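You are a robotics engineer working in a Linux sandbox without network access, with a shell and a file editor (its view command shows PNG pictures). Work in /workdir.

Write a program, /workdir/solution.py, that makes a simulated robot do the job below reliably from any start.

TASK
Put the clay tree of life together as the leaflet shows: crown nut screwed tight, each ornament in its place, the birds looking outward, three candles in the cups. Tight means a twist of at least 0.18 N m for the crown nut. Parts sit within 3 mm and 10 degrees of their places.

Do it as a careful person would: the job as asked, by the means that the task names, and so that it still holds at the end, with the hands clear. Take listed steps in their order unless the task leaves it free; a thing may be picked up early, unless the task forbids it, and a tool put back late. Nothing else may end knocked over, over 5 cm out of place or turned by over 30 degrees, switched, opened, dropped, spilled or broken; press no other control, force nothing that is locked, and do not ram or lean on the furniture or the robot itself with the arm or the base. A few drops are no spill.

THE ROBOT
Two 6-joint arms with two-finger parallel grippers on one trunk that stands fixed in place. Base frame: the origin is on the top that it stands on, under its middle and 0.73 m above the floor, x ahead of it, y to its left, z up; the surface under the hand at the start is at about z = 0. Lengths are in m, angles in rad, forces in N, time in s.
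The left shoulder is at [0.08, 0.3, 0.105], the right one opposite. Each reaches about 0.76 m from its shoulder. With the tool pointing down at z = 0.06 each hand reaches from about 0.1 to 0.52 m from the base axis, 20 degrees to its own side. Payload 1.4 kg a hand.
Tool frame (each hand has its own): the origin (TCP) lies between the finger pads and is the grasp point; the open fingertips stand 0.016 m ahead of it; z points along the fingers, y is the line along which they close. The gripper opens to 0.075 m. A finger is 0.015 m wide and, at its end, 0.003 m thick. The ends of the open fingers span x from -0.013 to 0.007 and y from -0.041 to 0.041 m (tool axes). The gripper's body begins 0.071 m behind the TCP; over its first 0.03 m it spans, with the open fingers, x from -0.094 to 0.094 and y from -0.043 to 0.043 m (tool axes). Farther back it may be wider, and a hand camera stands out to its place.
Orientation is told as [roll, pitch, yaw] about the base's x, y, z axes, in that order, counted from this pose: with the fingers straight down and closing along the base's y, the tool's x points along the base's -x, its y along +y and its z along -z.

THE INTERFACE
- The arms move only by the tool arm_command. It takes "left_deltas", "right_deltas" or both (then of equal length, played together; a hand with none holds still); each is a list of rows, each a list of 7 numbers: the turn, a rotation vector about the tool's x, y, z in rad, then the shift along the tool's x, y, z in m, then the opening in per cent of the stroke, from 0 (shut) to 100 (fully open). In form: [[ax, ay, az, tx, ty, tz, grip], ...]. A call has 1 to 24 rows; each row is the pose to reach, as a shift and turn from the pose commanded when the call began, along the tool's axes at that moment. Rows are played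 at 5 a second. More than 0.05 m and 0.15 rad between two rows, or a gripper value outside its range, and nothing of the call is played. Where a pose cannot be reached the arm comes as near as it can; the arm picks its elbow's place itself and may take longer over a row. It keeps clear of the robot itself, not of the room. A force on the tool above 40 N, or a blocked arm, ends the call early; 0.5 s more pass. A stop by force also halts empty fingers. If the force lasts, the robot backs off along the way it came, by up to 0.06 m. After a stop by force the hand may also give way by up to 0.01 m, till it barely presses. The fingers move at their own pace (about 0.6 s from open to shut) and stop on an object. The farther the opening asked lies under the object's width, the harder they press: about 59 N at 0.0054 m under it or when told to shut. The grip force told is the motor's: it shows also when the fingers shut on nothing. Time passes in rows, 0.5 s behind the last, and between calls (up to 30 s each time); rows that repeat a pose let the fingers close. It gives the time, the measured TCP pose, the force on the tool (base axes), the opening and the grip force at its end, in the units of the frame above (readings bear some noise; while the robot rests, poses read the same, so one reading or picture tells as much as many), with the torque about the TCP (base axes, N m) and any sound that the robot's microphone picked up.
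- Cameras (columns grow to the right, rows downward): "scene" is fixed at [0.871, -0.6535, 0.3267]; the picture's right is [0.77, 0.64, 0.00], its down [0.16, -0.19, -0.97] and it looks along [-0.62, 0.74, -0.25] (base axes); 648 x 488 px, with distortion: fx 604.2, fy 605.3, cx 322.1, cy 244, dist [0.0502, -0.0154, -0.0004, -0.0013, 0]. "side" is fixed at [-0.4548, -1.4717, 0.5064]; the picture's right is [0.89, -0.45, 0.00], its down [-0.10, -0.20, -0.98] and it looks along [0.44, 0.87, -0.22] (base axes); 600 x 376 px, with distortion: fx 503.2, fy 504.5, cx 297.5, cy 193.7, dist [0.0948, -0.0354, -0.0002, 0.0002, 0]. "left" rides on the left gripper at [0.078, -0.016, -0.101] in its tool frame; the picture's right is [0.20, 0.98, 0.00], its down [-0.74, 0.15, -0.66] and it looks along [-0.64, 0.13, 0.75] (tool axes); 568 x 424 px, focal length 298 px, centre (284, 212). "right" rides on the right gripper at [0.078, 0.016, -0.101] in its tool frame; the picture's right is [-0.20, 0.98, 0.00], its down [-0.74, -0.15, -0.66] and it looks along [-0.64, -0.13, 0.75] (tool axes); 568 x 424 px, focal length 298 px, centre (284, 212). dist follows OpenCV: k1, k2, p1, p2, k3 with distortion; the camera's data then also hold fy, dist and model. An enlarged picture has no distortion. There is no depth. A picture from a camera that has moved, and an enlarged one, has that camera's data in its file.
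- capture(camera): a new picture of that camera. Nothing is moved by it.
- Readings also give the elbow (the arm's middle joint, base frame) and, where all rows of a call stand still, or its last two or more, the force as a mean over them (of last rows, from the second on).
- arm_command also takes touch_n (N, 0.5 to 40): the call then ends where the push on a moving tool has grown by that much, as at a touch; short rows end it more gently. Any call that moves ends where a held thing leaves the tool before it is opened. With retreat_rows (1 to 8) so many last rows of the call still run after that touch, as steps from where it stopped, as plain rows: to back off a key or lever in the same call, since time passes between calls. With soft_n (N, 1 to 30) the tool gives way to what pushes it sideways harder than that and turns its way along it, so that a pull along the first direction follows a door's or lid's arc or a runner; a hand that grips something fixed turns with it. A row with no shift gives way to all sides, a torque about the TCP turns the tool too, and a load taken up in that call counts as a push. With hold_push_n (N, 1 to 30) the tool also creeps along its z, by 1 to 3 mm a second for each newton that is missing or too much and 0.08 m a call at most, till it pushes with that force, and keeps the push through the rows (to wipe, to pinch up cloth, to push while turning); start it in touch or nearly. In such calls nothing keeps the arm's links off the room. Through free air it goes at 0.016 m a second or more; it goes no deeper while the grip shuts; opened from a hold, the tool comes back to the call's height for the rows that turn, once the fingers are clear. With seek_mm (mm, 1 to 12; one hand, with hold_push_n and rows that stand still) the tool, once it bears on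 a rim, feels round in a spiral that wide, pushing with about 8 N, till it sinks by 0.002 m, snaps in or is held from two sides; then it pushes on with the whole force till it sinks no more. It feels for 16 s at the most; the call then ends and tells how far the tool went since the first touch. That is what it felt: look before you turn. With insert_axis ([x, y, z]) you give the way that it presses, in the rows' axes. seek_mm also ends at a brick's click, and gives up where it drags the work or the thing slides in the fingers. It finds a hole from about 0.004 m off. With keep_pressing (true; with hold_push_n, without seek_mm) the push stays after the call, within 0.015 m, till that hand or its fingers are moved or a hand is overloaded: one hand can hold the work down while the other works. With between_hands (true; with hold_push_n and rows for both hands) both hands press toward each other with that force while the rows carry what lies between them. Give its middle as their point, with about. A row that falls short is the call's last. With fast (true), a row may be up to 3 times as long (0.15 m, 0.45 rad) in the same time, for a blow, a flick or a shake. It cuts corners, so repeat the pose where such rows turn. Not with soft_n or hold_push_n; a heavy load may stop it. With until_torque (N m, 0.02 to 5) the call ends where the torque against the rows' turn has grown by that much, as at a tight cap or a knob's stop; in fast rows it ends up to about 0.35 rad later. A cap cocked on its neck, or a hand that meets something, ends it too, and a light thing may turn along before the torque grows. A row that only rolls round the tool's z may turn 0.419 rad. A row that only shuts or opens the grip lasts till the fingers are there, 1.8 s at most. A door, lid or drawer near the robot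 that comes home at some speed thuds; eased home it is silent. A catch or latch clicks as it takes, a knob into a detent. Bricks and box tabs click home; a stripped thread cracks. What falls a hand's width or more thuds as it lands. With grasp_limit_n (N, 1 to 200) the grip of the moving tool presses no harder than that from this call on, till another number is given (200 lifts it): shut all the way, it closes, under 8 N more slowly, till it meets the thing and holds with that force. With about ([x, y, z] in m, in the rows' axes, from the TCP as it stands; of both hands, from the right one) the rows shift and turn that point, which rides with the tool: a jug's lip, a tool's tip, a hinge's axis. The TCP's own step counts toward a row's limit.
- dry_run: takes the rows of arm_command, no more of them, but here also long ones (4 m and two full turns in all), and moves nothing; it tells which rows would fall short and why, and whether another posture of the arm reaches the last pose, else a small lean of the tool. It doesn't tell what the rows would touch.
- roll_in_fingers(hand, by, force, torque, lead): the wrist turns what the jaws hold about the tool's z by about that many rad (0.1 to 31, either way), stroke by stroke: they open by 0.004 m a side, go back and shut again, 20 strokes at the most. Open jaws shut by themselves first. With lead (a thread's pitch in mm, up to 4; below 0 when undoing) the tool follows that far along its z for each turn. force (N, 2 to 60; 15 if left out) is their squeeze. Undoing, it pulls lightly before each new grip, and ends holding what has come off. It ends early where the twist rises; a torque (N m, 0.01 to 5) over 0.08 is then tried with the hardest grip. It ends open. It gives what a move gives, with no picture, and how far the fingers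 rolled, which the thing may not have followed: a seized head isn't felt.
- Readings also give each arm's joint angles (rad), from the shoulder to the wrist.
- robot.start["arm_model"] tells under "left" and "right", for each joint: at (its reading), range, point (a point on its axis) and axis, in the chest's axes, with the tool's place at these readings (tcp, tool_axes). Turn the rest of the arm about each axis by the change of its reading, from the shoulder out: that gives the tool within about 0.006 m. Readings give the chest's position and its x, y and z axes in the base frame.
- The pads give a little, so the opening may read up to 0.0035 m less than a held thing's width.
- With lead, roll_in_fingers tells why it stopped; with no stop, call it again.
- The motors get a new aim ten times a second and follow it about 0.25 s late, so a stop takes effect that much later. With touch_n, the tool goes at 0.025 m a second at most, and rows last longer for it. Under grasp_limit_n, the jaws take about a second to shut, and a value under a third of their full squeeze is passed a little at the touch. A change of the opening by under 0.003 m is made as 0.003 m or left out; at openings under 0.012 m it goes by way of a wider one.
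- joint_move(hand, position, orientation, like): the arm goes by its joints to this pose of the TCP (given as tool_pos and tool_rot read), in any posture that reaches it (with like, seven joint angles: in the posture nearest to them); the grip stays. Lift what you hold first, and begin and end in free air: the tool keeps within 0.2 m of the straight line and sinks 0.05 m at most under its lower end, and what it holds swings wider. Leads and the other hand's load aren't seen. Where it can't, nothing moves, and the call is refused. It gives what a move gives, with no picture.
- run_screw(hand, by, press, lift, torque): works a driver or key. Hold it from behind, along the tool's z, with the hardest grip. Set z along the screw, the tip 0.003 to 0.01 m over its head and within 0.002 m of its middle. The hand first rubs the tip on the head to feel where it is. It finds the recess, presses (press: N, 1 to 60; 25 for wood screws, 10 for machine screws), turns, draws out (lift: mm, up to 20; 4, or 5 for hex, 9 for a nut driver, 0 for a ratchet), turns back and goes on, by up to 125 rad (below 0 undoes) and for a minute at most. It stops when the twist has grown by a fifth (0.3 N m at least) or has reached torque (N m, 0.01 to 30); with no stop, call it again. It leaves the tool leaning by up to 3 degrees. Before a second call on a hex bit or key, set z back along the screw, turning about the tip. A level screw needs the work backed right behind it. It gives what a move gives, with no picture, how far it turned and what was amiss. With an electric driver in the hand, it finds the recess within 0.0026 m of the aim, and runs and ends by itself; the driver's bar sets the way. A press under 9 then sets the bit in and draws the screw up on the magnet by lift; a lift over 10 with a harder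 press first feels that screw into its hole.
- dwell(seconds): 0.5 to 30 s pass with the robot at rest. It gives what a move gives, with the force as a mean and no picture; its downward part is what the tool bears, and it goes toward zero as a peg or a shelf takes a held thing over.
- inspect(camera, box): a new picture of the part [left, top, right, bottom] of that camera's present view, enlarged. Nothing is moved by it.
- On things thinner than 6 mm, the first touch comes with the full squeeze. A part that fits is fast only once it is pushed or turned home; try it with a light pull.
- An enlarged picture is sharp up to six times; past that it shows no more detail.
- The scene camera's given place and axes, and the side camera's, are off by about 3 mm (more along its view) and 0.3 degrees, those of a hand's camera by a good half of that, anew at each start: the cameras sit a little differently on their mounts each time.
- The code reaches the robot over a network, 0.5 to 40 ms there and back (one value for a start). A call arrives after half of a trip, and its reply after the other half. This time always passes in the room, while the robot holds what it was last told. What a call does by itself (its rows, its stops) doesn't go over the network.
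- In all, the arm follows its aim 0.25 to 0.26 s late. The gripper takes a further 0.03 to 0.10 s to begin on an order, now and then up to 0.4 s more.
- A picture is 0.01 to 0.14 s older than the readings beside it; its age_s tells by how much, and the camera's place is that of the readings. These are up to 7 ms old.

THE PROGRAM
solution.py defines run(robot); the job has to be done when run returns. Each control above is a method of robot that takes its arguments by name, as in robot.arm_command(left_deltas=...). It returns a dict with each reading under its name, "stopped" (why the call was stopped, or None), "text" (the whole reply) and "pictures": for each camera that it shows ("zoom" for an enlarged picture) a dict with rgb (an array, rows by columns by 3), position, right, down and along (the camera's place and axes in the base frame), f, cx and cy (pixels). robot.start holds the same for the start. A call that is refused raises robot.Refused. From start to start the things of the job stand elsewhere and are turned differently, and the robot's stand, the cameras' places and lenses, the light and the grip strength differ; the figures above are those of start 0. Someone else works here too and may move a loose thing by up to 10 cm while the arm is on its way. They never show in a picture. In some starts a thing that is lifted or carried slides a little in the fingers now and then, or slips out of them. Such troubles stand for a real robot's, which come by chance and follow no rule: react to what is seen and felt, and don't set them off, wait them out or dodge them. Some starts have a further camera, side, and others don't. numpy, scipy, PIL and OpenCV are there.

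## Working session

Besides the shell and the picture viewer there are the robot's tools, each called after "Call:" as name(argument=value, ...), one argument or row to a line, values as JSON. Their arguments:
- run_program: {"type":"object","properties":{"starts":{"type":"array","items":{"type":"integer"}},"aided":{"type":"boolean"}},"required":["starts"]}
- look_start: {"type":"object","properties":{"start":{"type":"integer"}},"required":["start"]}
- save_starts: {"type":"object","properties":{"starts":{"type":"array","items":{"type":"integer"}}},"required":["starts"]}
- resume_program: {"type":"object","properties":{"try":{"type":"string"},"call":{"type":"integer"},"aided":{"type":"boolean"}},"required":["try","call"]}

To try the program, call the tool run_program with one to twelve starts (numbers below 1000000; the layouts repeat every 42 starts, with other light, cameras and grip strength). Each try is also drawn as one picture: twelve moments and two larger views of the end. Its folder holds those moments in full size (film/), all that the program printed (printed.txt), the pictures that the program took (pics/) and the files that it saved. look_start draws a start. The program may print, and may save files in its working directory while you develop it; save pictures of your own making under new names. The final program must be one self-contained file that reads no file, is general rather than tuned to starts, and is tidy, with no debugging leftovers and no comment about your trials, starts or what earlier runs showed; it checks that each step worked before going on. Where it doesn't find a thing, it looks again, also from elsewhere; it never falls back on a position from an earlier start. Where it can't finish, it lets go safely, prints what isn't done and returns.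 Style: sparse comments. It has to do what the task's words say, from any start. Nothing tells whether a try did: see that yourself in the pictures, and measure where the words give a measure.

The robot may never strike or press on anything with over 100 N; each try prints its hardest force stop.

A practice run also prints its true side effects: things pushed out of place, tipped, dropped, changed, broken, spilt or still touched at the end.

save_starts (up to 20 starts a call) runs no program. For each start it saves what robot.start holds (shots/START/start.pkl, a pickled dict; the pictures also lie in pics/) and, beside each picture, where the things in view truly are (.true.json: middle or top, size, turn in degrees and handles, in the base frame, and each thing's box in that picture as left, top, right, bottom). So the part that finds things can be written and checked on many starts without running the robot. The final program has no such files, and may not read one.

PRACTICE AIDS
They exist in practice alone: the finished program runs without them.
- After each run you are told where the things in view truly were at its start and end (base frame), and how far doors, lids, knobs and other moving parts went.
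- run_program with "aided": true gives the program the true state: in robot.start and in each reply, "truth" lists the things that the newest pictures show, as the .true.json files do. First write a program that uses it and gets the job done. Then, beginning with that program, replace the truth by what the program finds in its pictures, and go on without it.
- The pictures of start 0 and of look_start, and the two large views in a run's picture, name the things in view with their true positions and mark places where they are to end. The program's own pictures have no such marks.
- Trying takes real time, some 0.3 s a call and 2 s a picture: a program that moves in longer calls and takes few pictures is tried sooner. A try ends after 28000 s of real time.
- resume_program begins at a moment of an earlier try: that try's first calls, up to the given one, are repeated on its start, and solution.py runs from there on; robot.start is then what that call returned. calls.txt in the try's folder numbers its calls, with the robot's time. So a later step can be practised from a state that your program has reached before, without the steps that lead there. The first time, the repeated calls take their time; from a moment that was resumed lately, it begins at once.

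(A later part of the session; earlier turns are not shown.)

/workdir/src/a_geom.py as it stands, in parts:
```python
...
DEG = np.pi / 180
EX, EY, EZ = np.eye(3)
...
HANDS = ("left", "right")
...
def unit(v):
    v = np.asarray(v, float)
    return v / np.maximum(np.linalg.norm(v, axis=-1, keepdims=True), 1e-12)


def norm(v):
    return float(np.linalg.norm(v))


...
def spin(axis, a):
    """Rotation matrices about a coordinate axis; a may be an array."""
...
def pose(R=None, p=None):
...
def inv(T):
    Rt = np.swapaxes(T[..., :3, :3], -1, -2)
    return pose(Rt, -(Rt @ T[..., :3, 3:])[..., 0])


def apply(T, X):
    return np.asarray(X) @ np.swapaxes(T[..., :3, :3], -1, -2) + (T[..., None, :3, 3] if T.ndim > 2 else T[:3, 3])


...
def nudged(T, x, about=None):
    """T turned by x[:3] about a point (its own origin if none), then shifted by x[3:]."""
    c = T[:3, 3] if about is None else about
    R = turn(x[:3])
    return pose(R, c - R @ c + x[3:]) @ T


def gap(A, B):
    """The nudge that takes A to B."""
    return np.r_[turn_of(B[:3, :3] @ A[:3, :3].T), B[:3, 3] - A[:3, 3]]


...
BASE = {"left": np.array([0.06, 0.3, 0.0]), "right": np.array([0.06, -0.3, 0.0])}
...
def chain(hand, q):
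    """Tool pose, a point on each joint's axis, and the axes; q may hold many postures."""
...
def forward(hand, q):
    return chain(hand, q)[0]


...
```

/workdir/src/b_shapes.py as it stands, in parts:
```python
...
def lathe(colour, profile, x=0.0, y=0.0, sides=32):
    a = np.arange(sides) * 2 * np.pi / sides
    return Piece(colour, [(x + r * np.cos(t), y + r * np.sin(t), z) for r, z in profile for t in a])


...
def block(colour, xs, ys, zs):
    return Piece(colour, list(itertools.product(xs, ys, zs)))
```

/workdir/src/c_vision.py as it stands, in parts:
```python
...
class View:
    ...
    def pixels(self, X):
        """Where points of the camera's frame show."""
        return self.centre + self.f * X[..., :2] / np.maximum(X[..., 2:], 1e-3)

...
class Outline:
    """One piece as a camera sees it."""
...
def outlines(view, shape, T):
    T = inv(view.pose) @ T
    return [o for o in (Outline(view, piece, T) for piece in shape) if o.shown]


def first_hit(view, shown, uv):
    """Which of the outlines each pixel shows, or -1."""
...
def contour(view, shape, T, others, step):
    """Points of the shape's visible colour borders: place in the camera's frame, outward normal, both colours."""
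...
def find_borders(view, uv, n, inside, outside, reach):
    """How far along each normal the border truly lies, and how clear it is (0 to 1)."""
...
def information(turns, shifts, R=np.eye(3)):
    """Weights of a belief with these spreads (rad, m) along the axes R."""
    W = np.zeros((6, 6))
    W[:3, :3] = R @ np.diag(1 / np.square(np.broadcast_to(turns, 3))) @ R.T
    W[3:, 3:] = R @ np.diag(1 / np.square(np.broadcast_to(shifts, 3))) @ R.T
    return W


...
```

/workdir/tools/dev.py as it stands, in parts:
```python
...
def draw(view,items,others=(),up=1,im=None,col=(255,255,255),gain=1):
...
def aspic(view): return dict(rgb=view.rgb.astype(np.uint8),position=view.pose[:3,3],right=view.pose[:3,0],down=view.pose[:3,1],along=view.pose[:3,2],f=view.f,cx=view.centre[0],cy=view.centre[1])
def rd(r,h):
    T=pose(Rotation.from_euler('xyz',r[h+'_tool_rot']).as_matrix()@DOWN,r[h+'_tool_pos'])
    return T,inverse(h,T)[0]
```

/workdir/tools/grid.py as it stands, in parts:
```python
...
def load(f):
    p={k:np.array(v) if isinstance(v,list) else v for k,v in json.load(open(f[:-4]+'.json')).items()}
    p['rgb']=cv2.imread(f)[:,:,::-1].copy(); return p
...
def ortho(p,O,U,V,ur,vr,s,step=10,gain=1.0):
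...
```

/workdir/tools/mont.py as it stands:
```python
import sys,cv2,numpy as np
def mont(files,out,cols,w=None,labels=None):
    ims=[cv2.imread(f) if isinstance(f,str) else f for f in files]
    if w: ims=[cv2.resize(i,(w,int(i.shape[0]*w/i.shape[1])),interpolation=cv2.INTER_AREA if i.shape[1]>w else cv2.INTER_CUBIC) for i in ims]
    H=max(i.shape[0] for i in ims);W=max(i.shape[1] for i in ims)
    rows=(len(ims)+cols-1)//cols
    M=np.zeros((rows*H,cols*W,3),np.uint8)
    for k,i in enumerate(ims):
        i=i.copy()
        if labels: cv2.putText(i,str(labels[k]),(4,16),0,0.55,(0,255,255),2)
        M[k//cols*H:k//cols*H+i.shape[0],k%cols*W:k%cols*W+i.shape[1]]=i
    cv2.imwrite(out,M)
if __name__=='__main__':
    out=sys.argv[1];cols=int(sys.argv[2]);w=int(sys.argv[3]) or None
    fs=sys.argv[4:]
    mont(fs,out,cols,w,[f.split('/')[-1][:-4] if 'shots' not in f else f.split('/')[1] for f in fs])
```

View /workdir/tmp/m1.png

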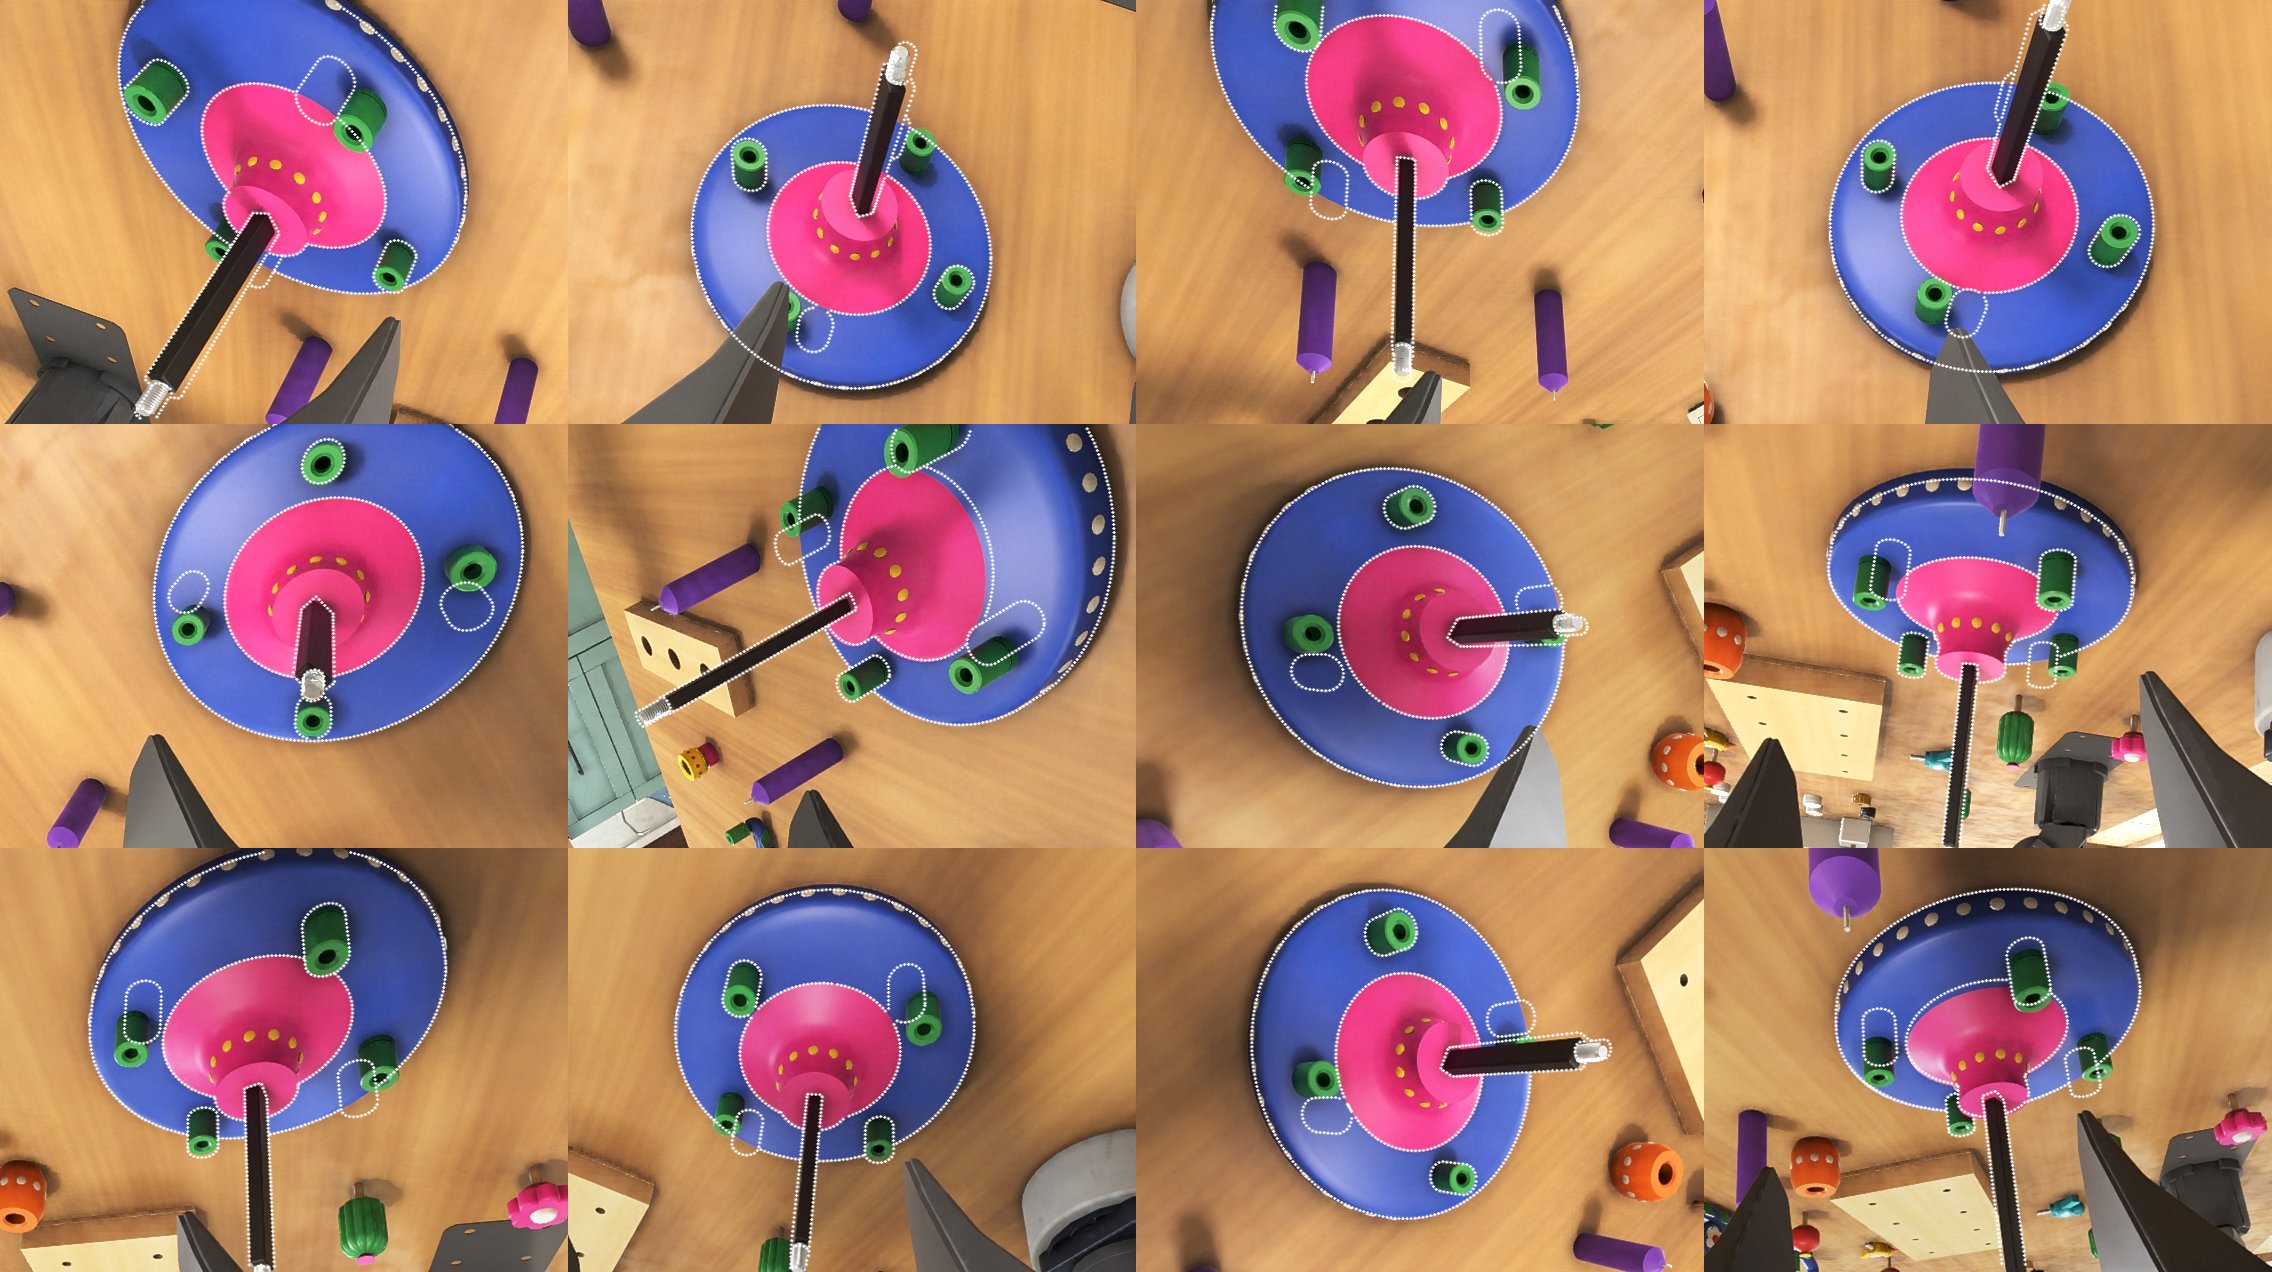

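```bash
cd /workdir; cat >> tools/dev.py <<'E'
def sdist(view,piece,T,q):
    uv=view.pixels(apply(inv(view.pose)@T,piece.points)); P=uv[cv2.convexHull(uv.astype(np.float32),returnPoints=False)[:,0]]
    e=np.roll(P,-1,0)-P; k=np.linalg.norm(e,axis=1)>1e-3; n=unit(e[k,::-1]*[1,-1])
    return (q@n.T-(n*P[k]).sum(1)).max(1)
def owned(view,shape,T,others,reach,step=4):
    X,n,a,b=contour(view,shape,T,others,step); uv=view.pixels(X)
    if len(X)<8: return None
    at,cl=find_borders(view,uv,n,a,b,reach)
    own=outlines(view,shape,T); Tc=inv(view.pose)@T
    idx=np.array([k for k,p in enumerate(shape) if Outline(view,p,Tc).shown])
    who=idx[first_hit(view,own,uv-0.3*n)]
    k=cl>0.35
    return (uv+at[:,None]*n)[k],who[k],cl[k]
def bundle(build,P,obs,fixed=(),rounds=(8,5,4,3,3),sig=2.0,belief=None,others=None):
    """obs: list of [view,T,T_prior]; P dict of params"""
    names=[k for k in P if k not in fixed]; P=dict(P); P0=dict(P)
    belief=information(0.1,0.03) if belief is None else belief
    for reach in rounds:
        S=build(P); Sd=[build({**P,k:P[k]+0.05}) for k in names]
        H=np.eye(len(names))/sig**2; g=np.array([P[k]-P0[k] for k in names])/sig**2; back=[]; allr=[]
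        for i,o in enumerate(obs):
            v,T,Tp=o; m=owned(v,S,T,others[i] if others else [],reach)
            if m is None: back.append(None); continue
            q,who,cl=m
            def res(S2,T2,base=None):
                r=np.zeros(len(q)) if base is None else base.copy()
                for k in np.unique(who):
                    if base is not None and S2[k].points.shape==S[k].points.shape and np.allclose(S2[k].points,S[k].points,atol=1e-9): continue
                    r[who==k]=sdist(v,S2[k],T2,q[who==k])
                return r
            r=res(S,T); allr.append(r)
            A=np.array([(res(s,T,r)-r)/0.05 for s in Sd]).T
            B=np.array([(res(S,nudged(T,e*1e-4))-r)/1e-4 for e in np.eye(6)]).T
            w=cl**2/(1+(r/max(1.2,reach/3))**2)**2/1.5**2
            BB=np.linalg.inv(B.T@(B*w[:,None])+belief); AB=A.T@(B*w[:,None]); gb=B.T@(w*r)+belief@gap(Tp,T)
            H+=A.T@(A*w[:,None])-AB@BB@AB.T; g+=A.T@(w*r)-AB@BB@gb; back.append((BB,AB,gb))
        d=-np.linalg.solve(H,g)
        for k,x in zip(names,d): P[k]+=x
        for o,b in zip(obs,back):
            if b: o[1]=nudged(o[1],-b[0]@(b[2]+b[1].T@d))
    sd=np.sqrt(np.diag(np.linalg.inv(H)))
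    print('mad px',np.median(np.abs(np.concatenate(allr))).round(2),' '.join(f'{k}={P[k]:.2f}({s:.2f})' for k,s in zip(names,sd)))
    return P
E
cat > tmp/f1.py <<'E'
exec(open('/workdir/tools/dev.py').read())
from types import SimpleNamespace as NS
D=pickle.load(open('runs/011_start8/data.pkl','rb'))
P=dict(r0=73,R=74,z1=9,r2=70,z2=13,r3=40,z3=15,r4=23,z4=25,r5=16,z5=38,r6=17,z6=48,a=4.5,b=3,z7=137,z8=149,sx=36,sy=42,sr=7.5,s0=14,s1=34,tr=3)
def foot(P):
    p=NS(**P)
    return [lathe(BLUE,[(p.r0,0),(p.R,p.z1),(p.r2,p.z2),(p.r3,p.z3)],sides=64),lathe(PINK,[(p.r3,p.z3),(p.r4,p.z4)],sides=48),lathe(PINK,[(p.r4,p.z4),(p.r5,p.z5)]),lathe(PINK,[(p.r5,p.z5),(p.r6,p.z6)]),
      block(DARK,(-p.a,p.a),(-p.b,p.b),(p.z6,p.z7)),lathe(METAL,[(p.tr,p.z7),(p.tr,p.z8)],sides=16)]+[lathe(GREEN,[(p.sr,p.s0),(p.sr,p.s1)],x*p.sx,y*p.sy) for x in(-1,1) for y in(-1,1)]
F=foot(P); T0=pose(spin(2,-70*DEG),[0.206,0,0])
obs=[];ids=[]
for i,d in enumerate(D):
    if i<10 or d[0]['name']!='tree foot': continue
    v=View(d[4]); f=Fit([v],F,T0,information(0.1,0.03),reaches=(25,16,10,6,4,2,1))
    obs.append([v,f.pose,T0]);ids.append(i)
P=bundle(foot,P,obs,fixed=('R',),rounds=(10,8,5,4,3,3))
F=foot(P)
fs=[Fit([v],F,T,information(0.1,0.03)) for v,T,_ in obs]; print(np.array([f.score for f in fs]))
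pickle.dump({i:f.pose for i,f in zip(ids,fs)},open('tmp/footposes.pkl','wb'))
mont([draw(obs[k][0],[(F,fs[k].pose)],up=1.5) for k in (5,43)],'tmp/m1.png',2,None)
E
time python tmp/f1.py
```

```text
mad px 0.25 r0=73.09(0.04) z1=12.95(0.09) r2=72.74(0.08) z2=15.28(0.13) r3=40.12(0.01) z3=18.30(0.07) r4=22.92(0.40) z4=25.42(0.38) r5=15.97(0.12) z5=43.16(0.49) r6=17.13(0.04) z6=51.40(0.09) a=4.51(0.03) b=2.79(0.02) z7=139.02(0.11) z8=148.89(0.14) sx=36.02(0.02) sy=41.03(0.02) sr=7.31(0.01) s0=18.12(0.07) s1=36.85(0.07) tr=3.03(0.03)
[0.91 0.82 0.86 0.87 0.78 0.77 0.76 0.76 0.79 0.91 0.82 0.86 0.89 0.84 0.83 0.91 0.91 0.87 0.81 0.77 0.82 0.75 0.84 0.82 0.81 0.82 0.86 0.79 0.92 0.88 0.87 0.75 0.86
 0.8  0.87 0.78 0.77 0.79 0.8  0.8  0.74 0.79 0.79 0.85 0.75 0.78 0.84 0.8  0.85 0.81 0.81 0.8  0.83 0.82 0.81 0.82 0.85 0.78 0.82 0.82 0.77 0.85 0.79 0.78 0.8  0.74
 0.83 0.76]
real	0m11.325s
user	0m21.832s
sys	0m0.252s
```

View /workdir/tmp/m1.png

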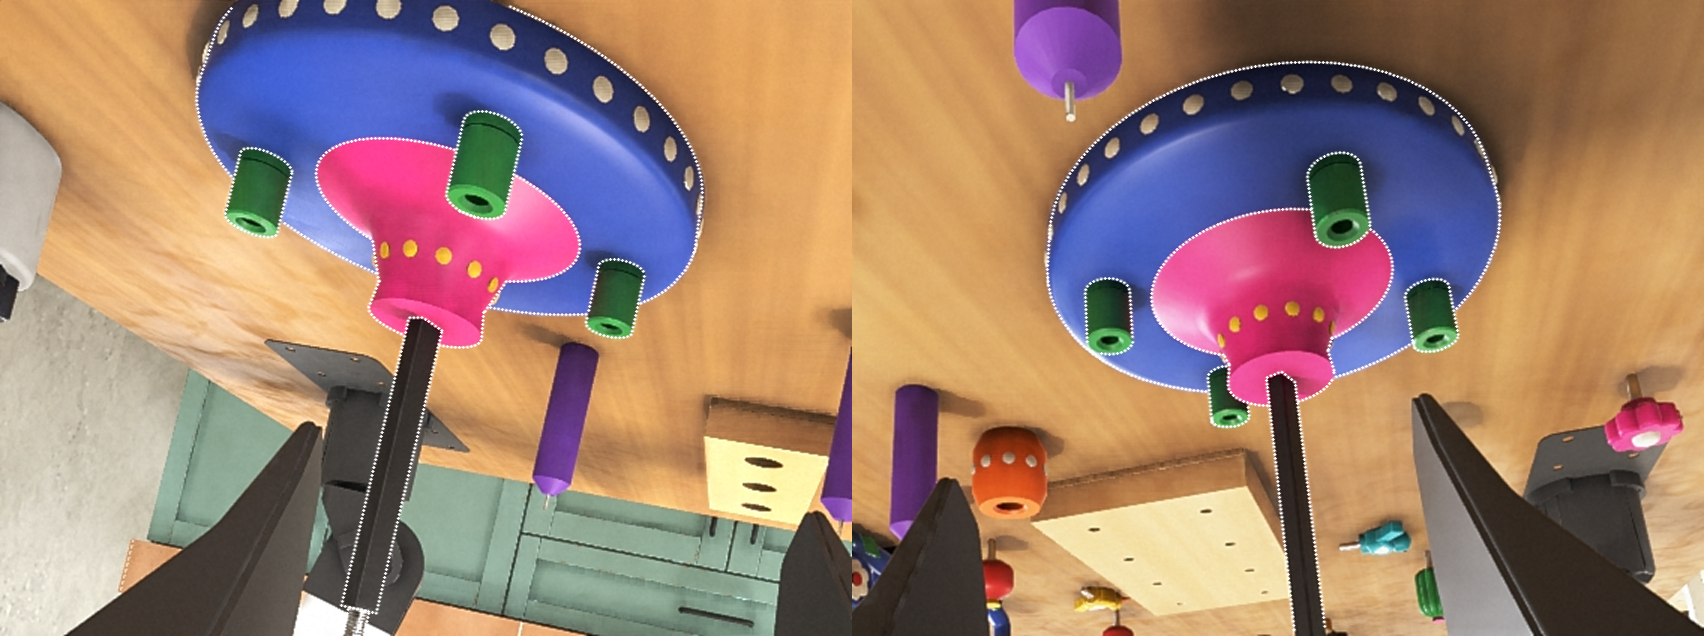

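```bash
cd /workdir; cat > tmp/f2.py <<'E'
exec(open('/workdir/tools/dev.py').read())
from scipy.optimize import least_squares
D=pickle.load(open('runs/011_start8/data.pkl','rb')); FP=pickle.load(open('tmp/footposes.pkl','rb'))
T0=pose(spin(2,-70*DEG),[0.206,0,0])
def torque(h,q):
    T,P,A=chain(h,q)
    pts=[(1,(P[1]+P[2])/2,1.4),(2,(P[2]+P[3])/2,1.0),(3,P[3],0.4),(3,P[4],0.4),(5,apply(T,[-0.044,0,-0.1]),0.7),(5,apply(T,[0.06,0,-0.11]),0.08)]
    return np.array([sum(m*9.81*np.cross(c-P[j],-EZ)@A[j] for k,c,m in pts if k>=j) for j in range(6)])
for h in HANDS:
    ids=[i for i in FP if D[i][1]==h]
    Q=np.array([rd(D[i][3],h)[1] for i in ids]); TR=np.array([rd(D[i][3],h)[0] for i in ids]); QC=np.array([D[i][2] for i in ids])
    CR=np.array([View(D[i][4]).pose for i in ids]); MT=inv(TR[0])@CR[0]
    CT=np.array([T0@inv(FP[i])@c for i,c in zip(ids,CR)])
    TQ=np.array([torque(h,q) for q in Q]); SG=np.sign(np.diff(np.vstack([QC[:1]*0,QC]),axis=0))
    # error measured at the foot as seen from camera
    def resid(x,use):
        x=x*use
        q=Q+x[:6]+TQ*x[6:12]+SG*x[12:18]+np.tanh(TQ/[1,.3,.3,.05,.03,.01])*x[30:36]+(Q-Q.mean(0))*x[36:42]
        C=nudged(np.eye(4),x[24:30],BASE[h])@forward(h,q)@nudged(np.eye(4),x[18:24])@MT
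        out=[]
        for c,ct in zip(C,CT):
            g=gap(T0,c@inv(ct)@T0); out.append(np.r_[g[:3]/0.002,g[3:]/0.0005])
        return np.r_[np.ravel(out),x/np.r_[[.05]*6,[.02]*3,[.1]*3,[.01]*6,[.01]*3,[.003]*3,[.01]*3,[.003]*3,[.01]*6,[.02]*6]]
    for name,sel in (('offs+mount',[0,3]),('+base',[0,3,4]),('+sag',[0,1,3,4]),('+sag+dir',[0,1,2,3,4]),('+sag+play',[0,1,3,4,5]),('+sag+gain',[0,1,3,4,6]),('all',range(7))):
        use=np.zeros((7,6)); use[list(sel)]=1; use=use.ravel()
        s=least_squares(resid,np.zeros(42),args=(use,),loss='soft_l1'); r=resid(s.x,use)[:-42].reshape(-1,6)
        print(h,name,'rot mrad',r[:,:3].std(0)*2,'mm',r[:,3:].std(0)*.5)
        if name in('+sag','all'): print((s.x*use).reshape(7,6)*1e3)
    print('torque range',TQ.min(0),TQ.max(0))
E
python tmp/f2.py
```

```text
left offs+mount rot mrad [4.36 2.95 3.07] mm [1.72 1.06 0.91]
left +base rot mrad [1.61 2.21 3.12] mm [0.82 0.54 0.4 ]
left +sag rot mrad [1.38 1.49 2.7 ] mm [0.76 0.44 0.36]
[[ -9.56   6.82  -8.9  -11.57  39.69 -54.44]
 [ -0.     0.8    1.42   7.6   16.23  11.9 ]
 [ -0.     0.     0.     0.     0.    -0.  ]
 [ -0.64  -0.32   1.94   0.94  -0.93  -0.86]
 [ -3.36 -17.61  -0.39  -1.24  -5.06  -0.06]
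 [  0.    -0.    -0.     0.    -0.    -0.  ]
 [ -0.     0.     0.     0.    -0.     0.  ]]
left +sag+dir rot mrad [1.44 1.06 2.11] mm [0.61 0.41 0.38]
left +sag+play rot mrad [1.16 1.32 2.48] mm [0.76 0.41 0.35]
left +sag+gain rot mrad [1.4  1.29 2.54] mm [0.73 0.46 0.39]
left all rot mrad [1.29 0.87 2.  ] mm [0.58 0.41 0.33]
[[ -9.54   4.17  -0.88 -11.92  41.8  -54.35]
 [ -0.     1.39   0.04   4.33   0.23 -11.34]
 [ -1.65  -0.48  -0.35  -0.05  -0.84  -0.98]
 [ -0.57  -1.11   1.96   0.84  -0.96  -1.36]
 [ -2.85 -17.33  -0.39  -1.12  -5.27  -0.37]
 [ -0.    -0.09  -0.04   1.44   1.83   1.15]
 [  1.46  -5.79  -1.11  -0.87  -3.47   0.08]]
torque range [ 0.    0.73  4.39 -0.42 -0.05 -0.07] [0.   6.72 5.7  0.73 0.46 0.04]
right offs+mount rot mrad [3.61 3.35 4.23] mm [1.73 2.6  1.8 ]
right +base rot mrad [1.5  2.87 2.97] mm [0.87 0.61 0.41]
right +sag rot mrad [1.51 1.55 2.52] mm [0.78 0.57 0.29]
[[  6.4    5.01  -9.09  67.93 -18.5  -10.88]
 [  0.     1.01   1.66  13.01  13.96  11.28]
 [  0.    -0.    -0.    -0.    -0.    -0.  ]
 [ -0.84   0.96   0.38   1.49   0.1   -0.04]
 [  6.23 -13.57   0.27  16.96   0.52  -2.77]
 [ -0.     0.     0.     0.     0.     0.  ]
 [  0.     0.    -0.    -0.     0.    -0.  ]]
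right +sag+dir rot mrad [1.58 1.5  2.  ] mm [0.52 0.48 0.26]
right +sag+play rot mrad [1.19 1.11 2.43] mm [0.69 0.42 0.32]
right +sag+gain rot mrad [1.46 1.45 2.45] mm [0.76 0.55 0.29]
right all rot mrad [1.26 0.91 1.97] mm [0.48 0.37 0.27]
[[  6.36   4.48  -3.27  65.43 -15.07 -11.36]
 [ -0.     0.99   1.15   5.44  12.5   18.14]
 [ -2.12   0.2   -0.01  -0.38  -0.4   -0.39]
 [ -0.63   0.91   0.35   1.51   0.19  -0.09]
 [  5.51 -13.87   0.26  17.05   0.33  -2.15]
 [  0.     0.34  -0.13   2.75   3.08   0.26]
 [  1.6   -0.94  -1.54  -0.71   0.67  -0.09]]
torque range [ 0.    0.97  4.94 -0.15 -0.45 -0.02] [ 0.    6.42  5.74  0.65 -0.01  0.07]
```

```bash
cd /workdir; cat >> tmp/f2.py <<'E'
    x=s.x
    def cam(i):
        q=rd(D[i][3],h)[1]; tq=torque(h,q)
        q=q+x[:6]+tq*x[6:12]+np.tanh(tq/[1,.3,.3,.05,.03,.01])*x[30:36]+(q-Q.mean(0))*x[36:42]
        return nudged(np.eye(4),x[24:30],BASE[h])@forward(h,q)@nudged(np.eye(4),x[18:24])@MT
    CAM=globals().setdefault('CAM',{})
    for i,d in enumerate(D):
        if d[1]==h: CAM[i]=cam(i)
    CAM[h]=nudged(np.eye(4),x[18:24])@MT
pickle.dump(CAM,open('tmp/cams.pkl','wb'))
E
python tmp/f2.py >/dev/null; cat > tmp/f3.py <<'E'
exec(open('/workdir/tools/dev.py').read())
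D=pickle.load(open('runs/011_start8/data.pkl','rb')); CAM=pickle.load(open('tmp/cams.pkl','rb'))
def o(i,y,ur,vr,s,gain=1.4):
    t=D[i][0]; R=spin(2,t['yaw']*DEG); p=aspic(View(D[i][4],CAM[i])); c=np.array([*t['centre'][:2],0])
    print(i,(R.T@(CAM[i][:3,3]-c))*1e3)
    return grid.ortho(p,c+R[:,1]*y*1e-3,R[:,0],-EZ,ur,vr,s,gain=gain)
mont([o(49,0,(-90,90),(-70,6),9),o(50,0,(-10,170),(-70,6),9)],'tmp/m1.png',1)
E
python tmp/f3.py
```

```text
49 [-21.12 223.15 131.63]
50 [241.56 213.24 123.89]
```

View /workdir/tmp/m1.png

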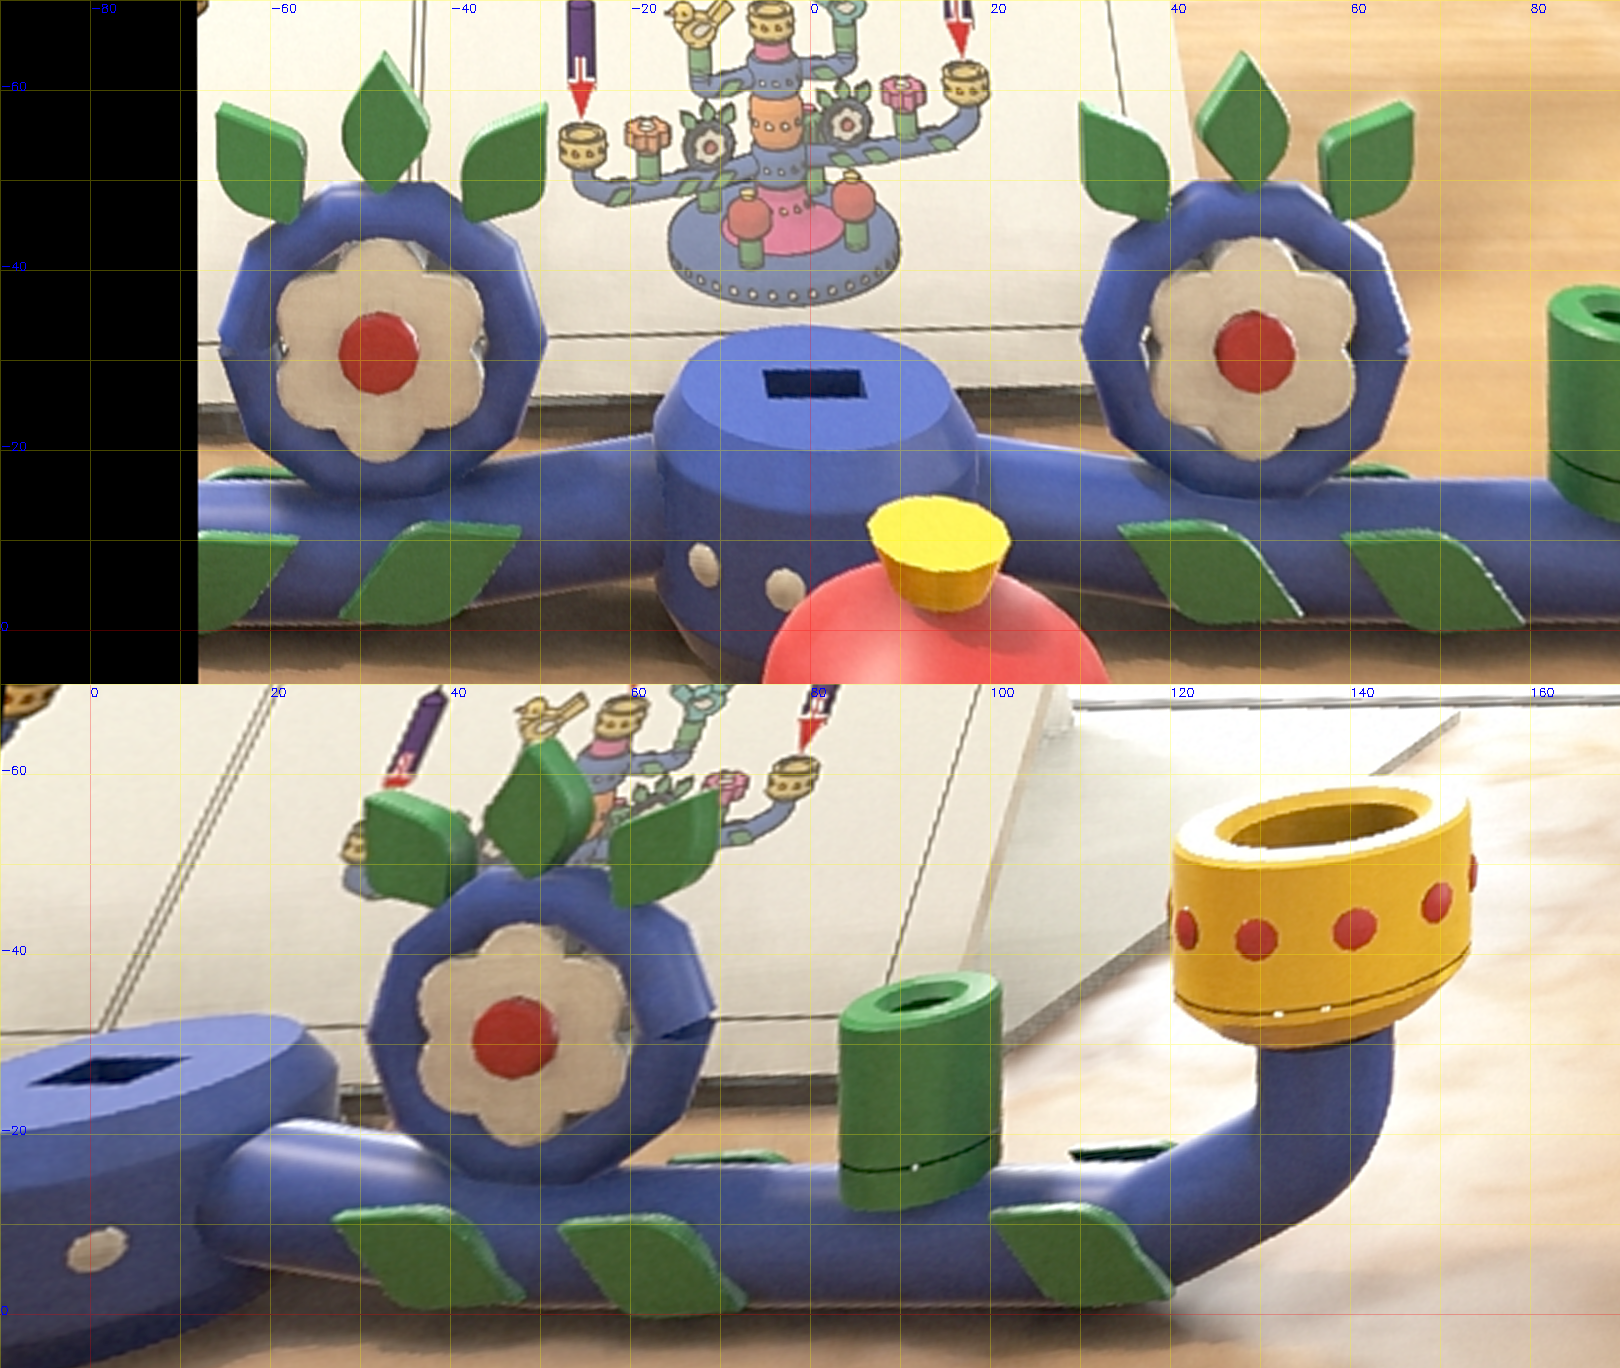

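```bash
cd /workdir; cat > tmp/f3.py <<'E'
exec(open('/workdir/tools/dev.py').read())
D=pickle.load(open('runs/011_start8/data.pkl','rb')); CAM=pickle.load(open('tmp/cams.pkl','rb'))
def o(i,y,ur,vr,s,gain=1.4):
    t=D[i][0]; R=spin(2,t['yaw']*DEG); p=aspic(View(D[i][4],CAM[i])); c=np.array([*t['centre'][:2],0])
    print(i,(R.T@(CAM[i][:3,3]-c))*1e3)
    return grid.ortho(p,c+R[:,1]*y*1e-3,R[:,0],-EZ,ur,vr,s,gain=gain)
def top(i,z,ur,vr,s,gain=1.2):
    t=D[i][0]; R=spin(2,t['yaw']*DEG); p=aspic(View(D[i][4],CAM[i])); c=np.array([*t['centre'][:2],z*1e-3])
    print(i,(R.T@(CAM[i][:3,3]-c))*1e3)
    return grid.ortho(p,c,R[:,0],-R[:,1],ur,vr,s,step=5,gain=gain)
a=np.hstack([top(i,7,(-30,30),(-30,30),11) for i in (64,67)])
b=o(106,0,(-66,66),(-48,6),10)
cv2.imwrite('tmp/m1.png',np.vstack([a,b]))
E
python tmp/f3.py
```

```text
64 [ -5.13  67.54 214.81]
67 [-62.47  30.19 205.89]
106 [-21.96 265.47 186.69]
```

View /workdir/tmp/m1.png

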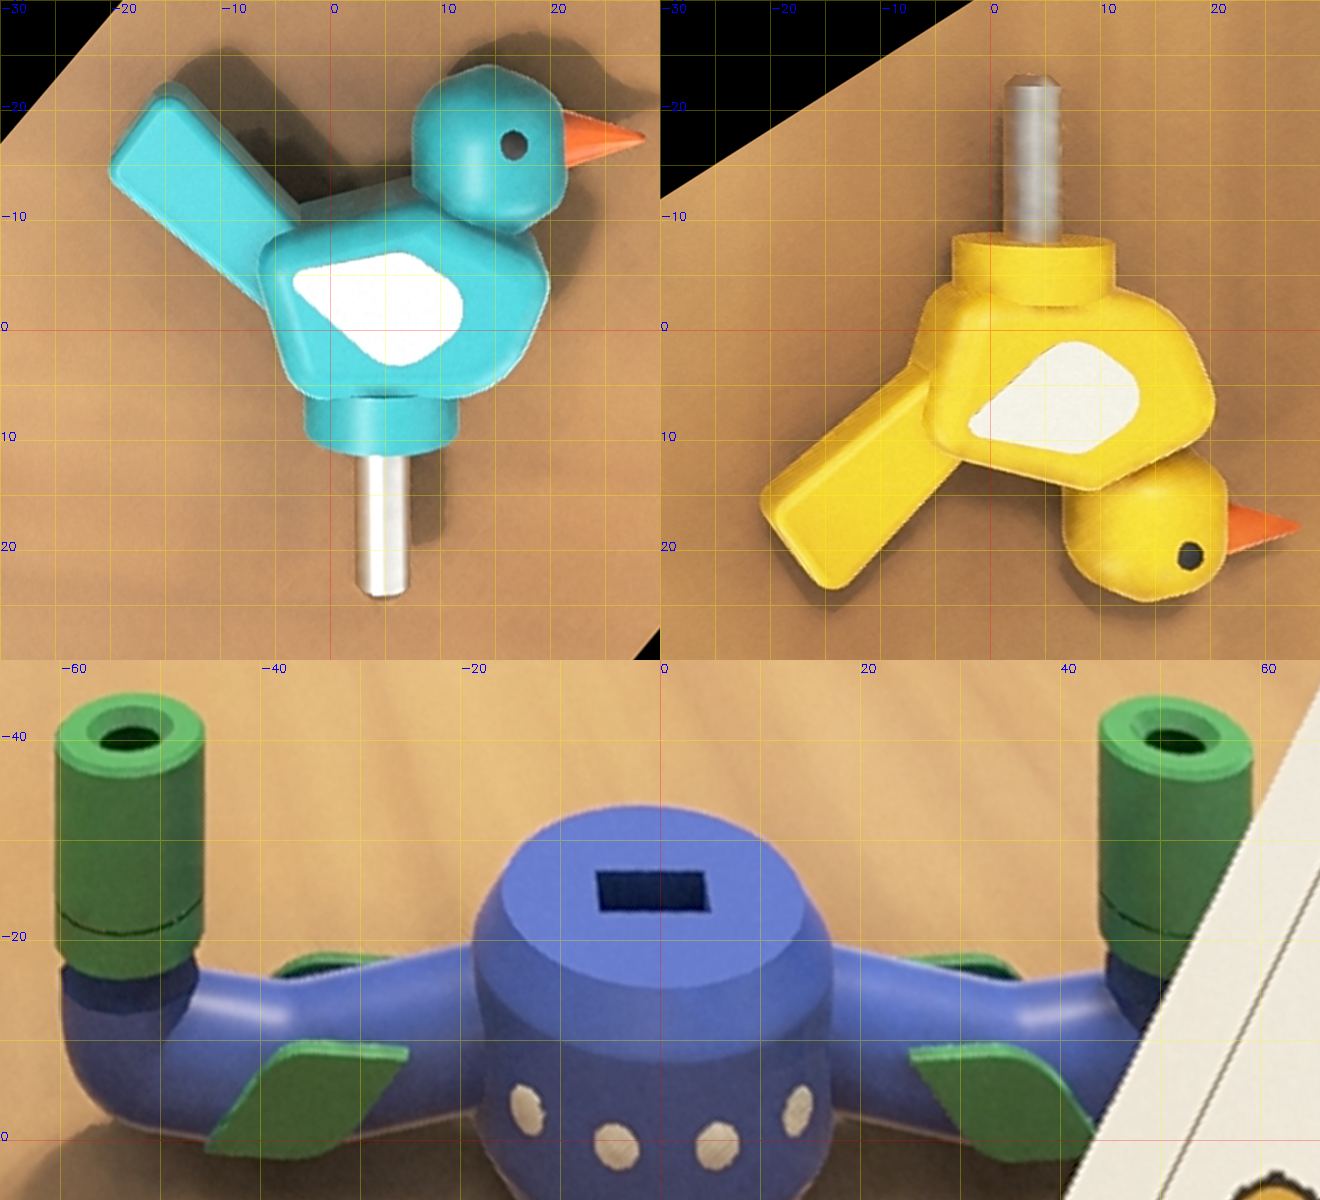

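```bash
cd /workdir; cat > tmp/f3.py <<'E'
exec(open('/workdir/tools/dev.py').read())
D=pickle.load(open('runs/011_start8/data.pkl','rb')); CAM=pickle.load(open('tmp/cams.pkl','rb'))
Z=pickle.load(open('runs/007_start0/zooms.pkl','rb'))
def o(v,t,s=8,gain=1.4):
    c=np.array([*t['centre'][:2],0]); d=v.pose[:3,3]-c; U=unit(np.cross(EZ,d)); print(t['name'],round(np.degrees(np.arctan2(d[2],np.hypot(*d[:2])))))
    return grid.ortho(aspic(v),c,U,-EZ,(-22,22),(-72,8),s,step=5,gain=gain)
a=[o(View(D[i][4],CAM[i]),D[i][0]) for i in (53,55,57,59,109)]+[o(View(D[111][4],CAM[111]),D[111][0])]
mont(a,'tmp/m1.png',6)
E
python tmp/f3.py
```

```text
trunk bead 25
clay cactus 39
clay pomegranate 21
clay flower 30
purple candle 30
crown nut 23
```

View /workdir/tmp/m1.png

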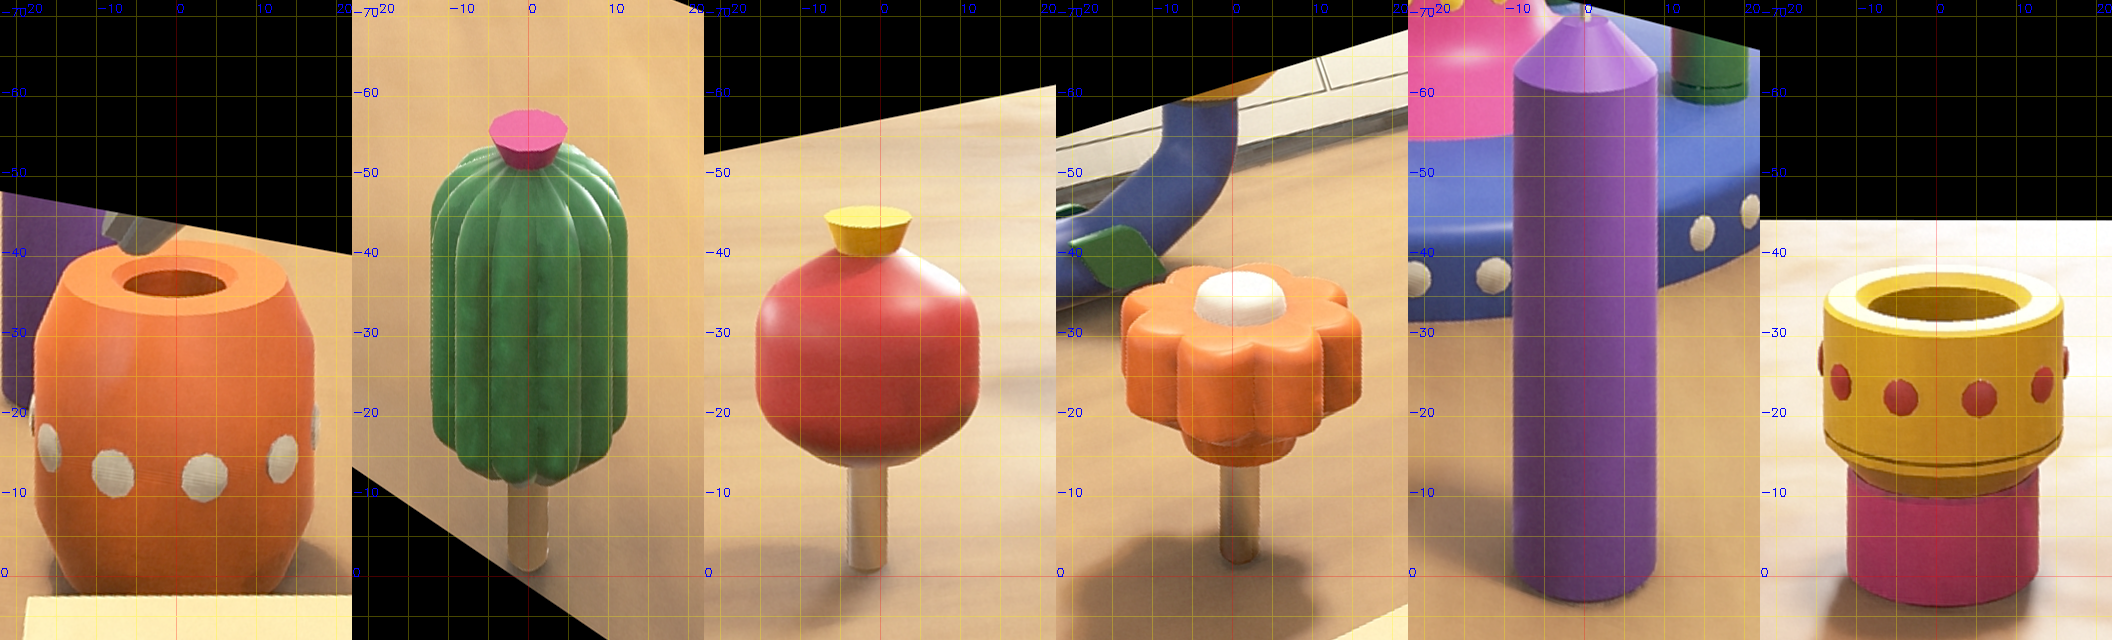

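```bash
cd /workdir; cat > tmp/f3.py <<'E'
exec(open('/workdir/tools/dev.py').read())
D=pickle.load(open('runs/011_start8/data.pkl','rb')); CAM=pickle.load(open('tmp/cams.pkl','rb'))
def top(i,z,t=None,s=14,gain=1.3):
    t=t or D[i][0]; R=spin(2,t['yaw']*DEG); p=aspic(View(D[i][4],CAM[i])); c=np.array([*t['centre'][:2],z*1e-3])
    print(i,(R.T@(CAM[i][:3,3]-c))*1e3)
    return grid.ortho(p,c,R[:,0],-R[:,1],(-20,20),(-20,20),s,step=5,gain=gain)
mont([top(56,44),top(62,44,D[56][0]),top(60,32)],'tmp/m1.png',3)
E
python tmp/f3.py; ls runs/005_start*/pics | head -30; head -5 runs/005_start33/printed.txt
```

```text
56 [ -20.89 -156.54  150.26]
62 [ -21.46 -156.97  149.85]
60 [ -31.85 -190.44  154.59]
runs/005_start10/pics:
000_left.json
000_left.png
000_right.json
000_right.png
000_scene.json
000_scene.png
000_side.json
000_side.png
001_zoom.json
001_zoom.png

runs/005_start14/pics:
000_left.json
000_left.png
000_right.json
000_right.png
000_scene.json
000_scene.png
000_side.json
000_side.png
001_zoom.json
001_zoom.png
002_zoom.json
002_zoom.png

runs/005_start18/pics:
000_left.json
000_left.png
000_right.json
{'name': 'tree foot', 'centre': [0.329, 0.032, 0.075], 'size': [0.148, 0.148, 0.149], 'yaw': 179.0, 'tilt': 0, 'foot_top_z': [0.0, 0.149]}
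```

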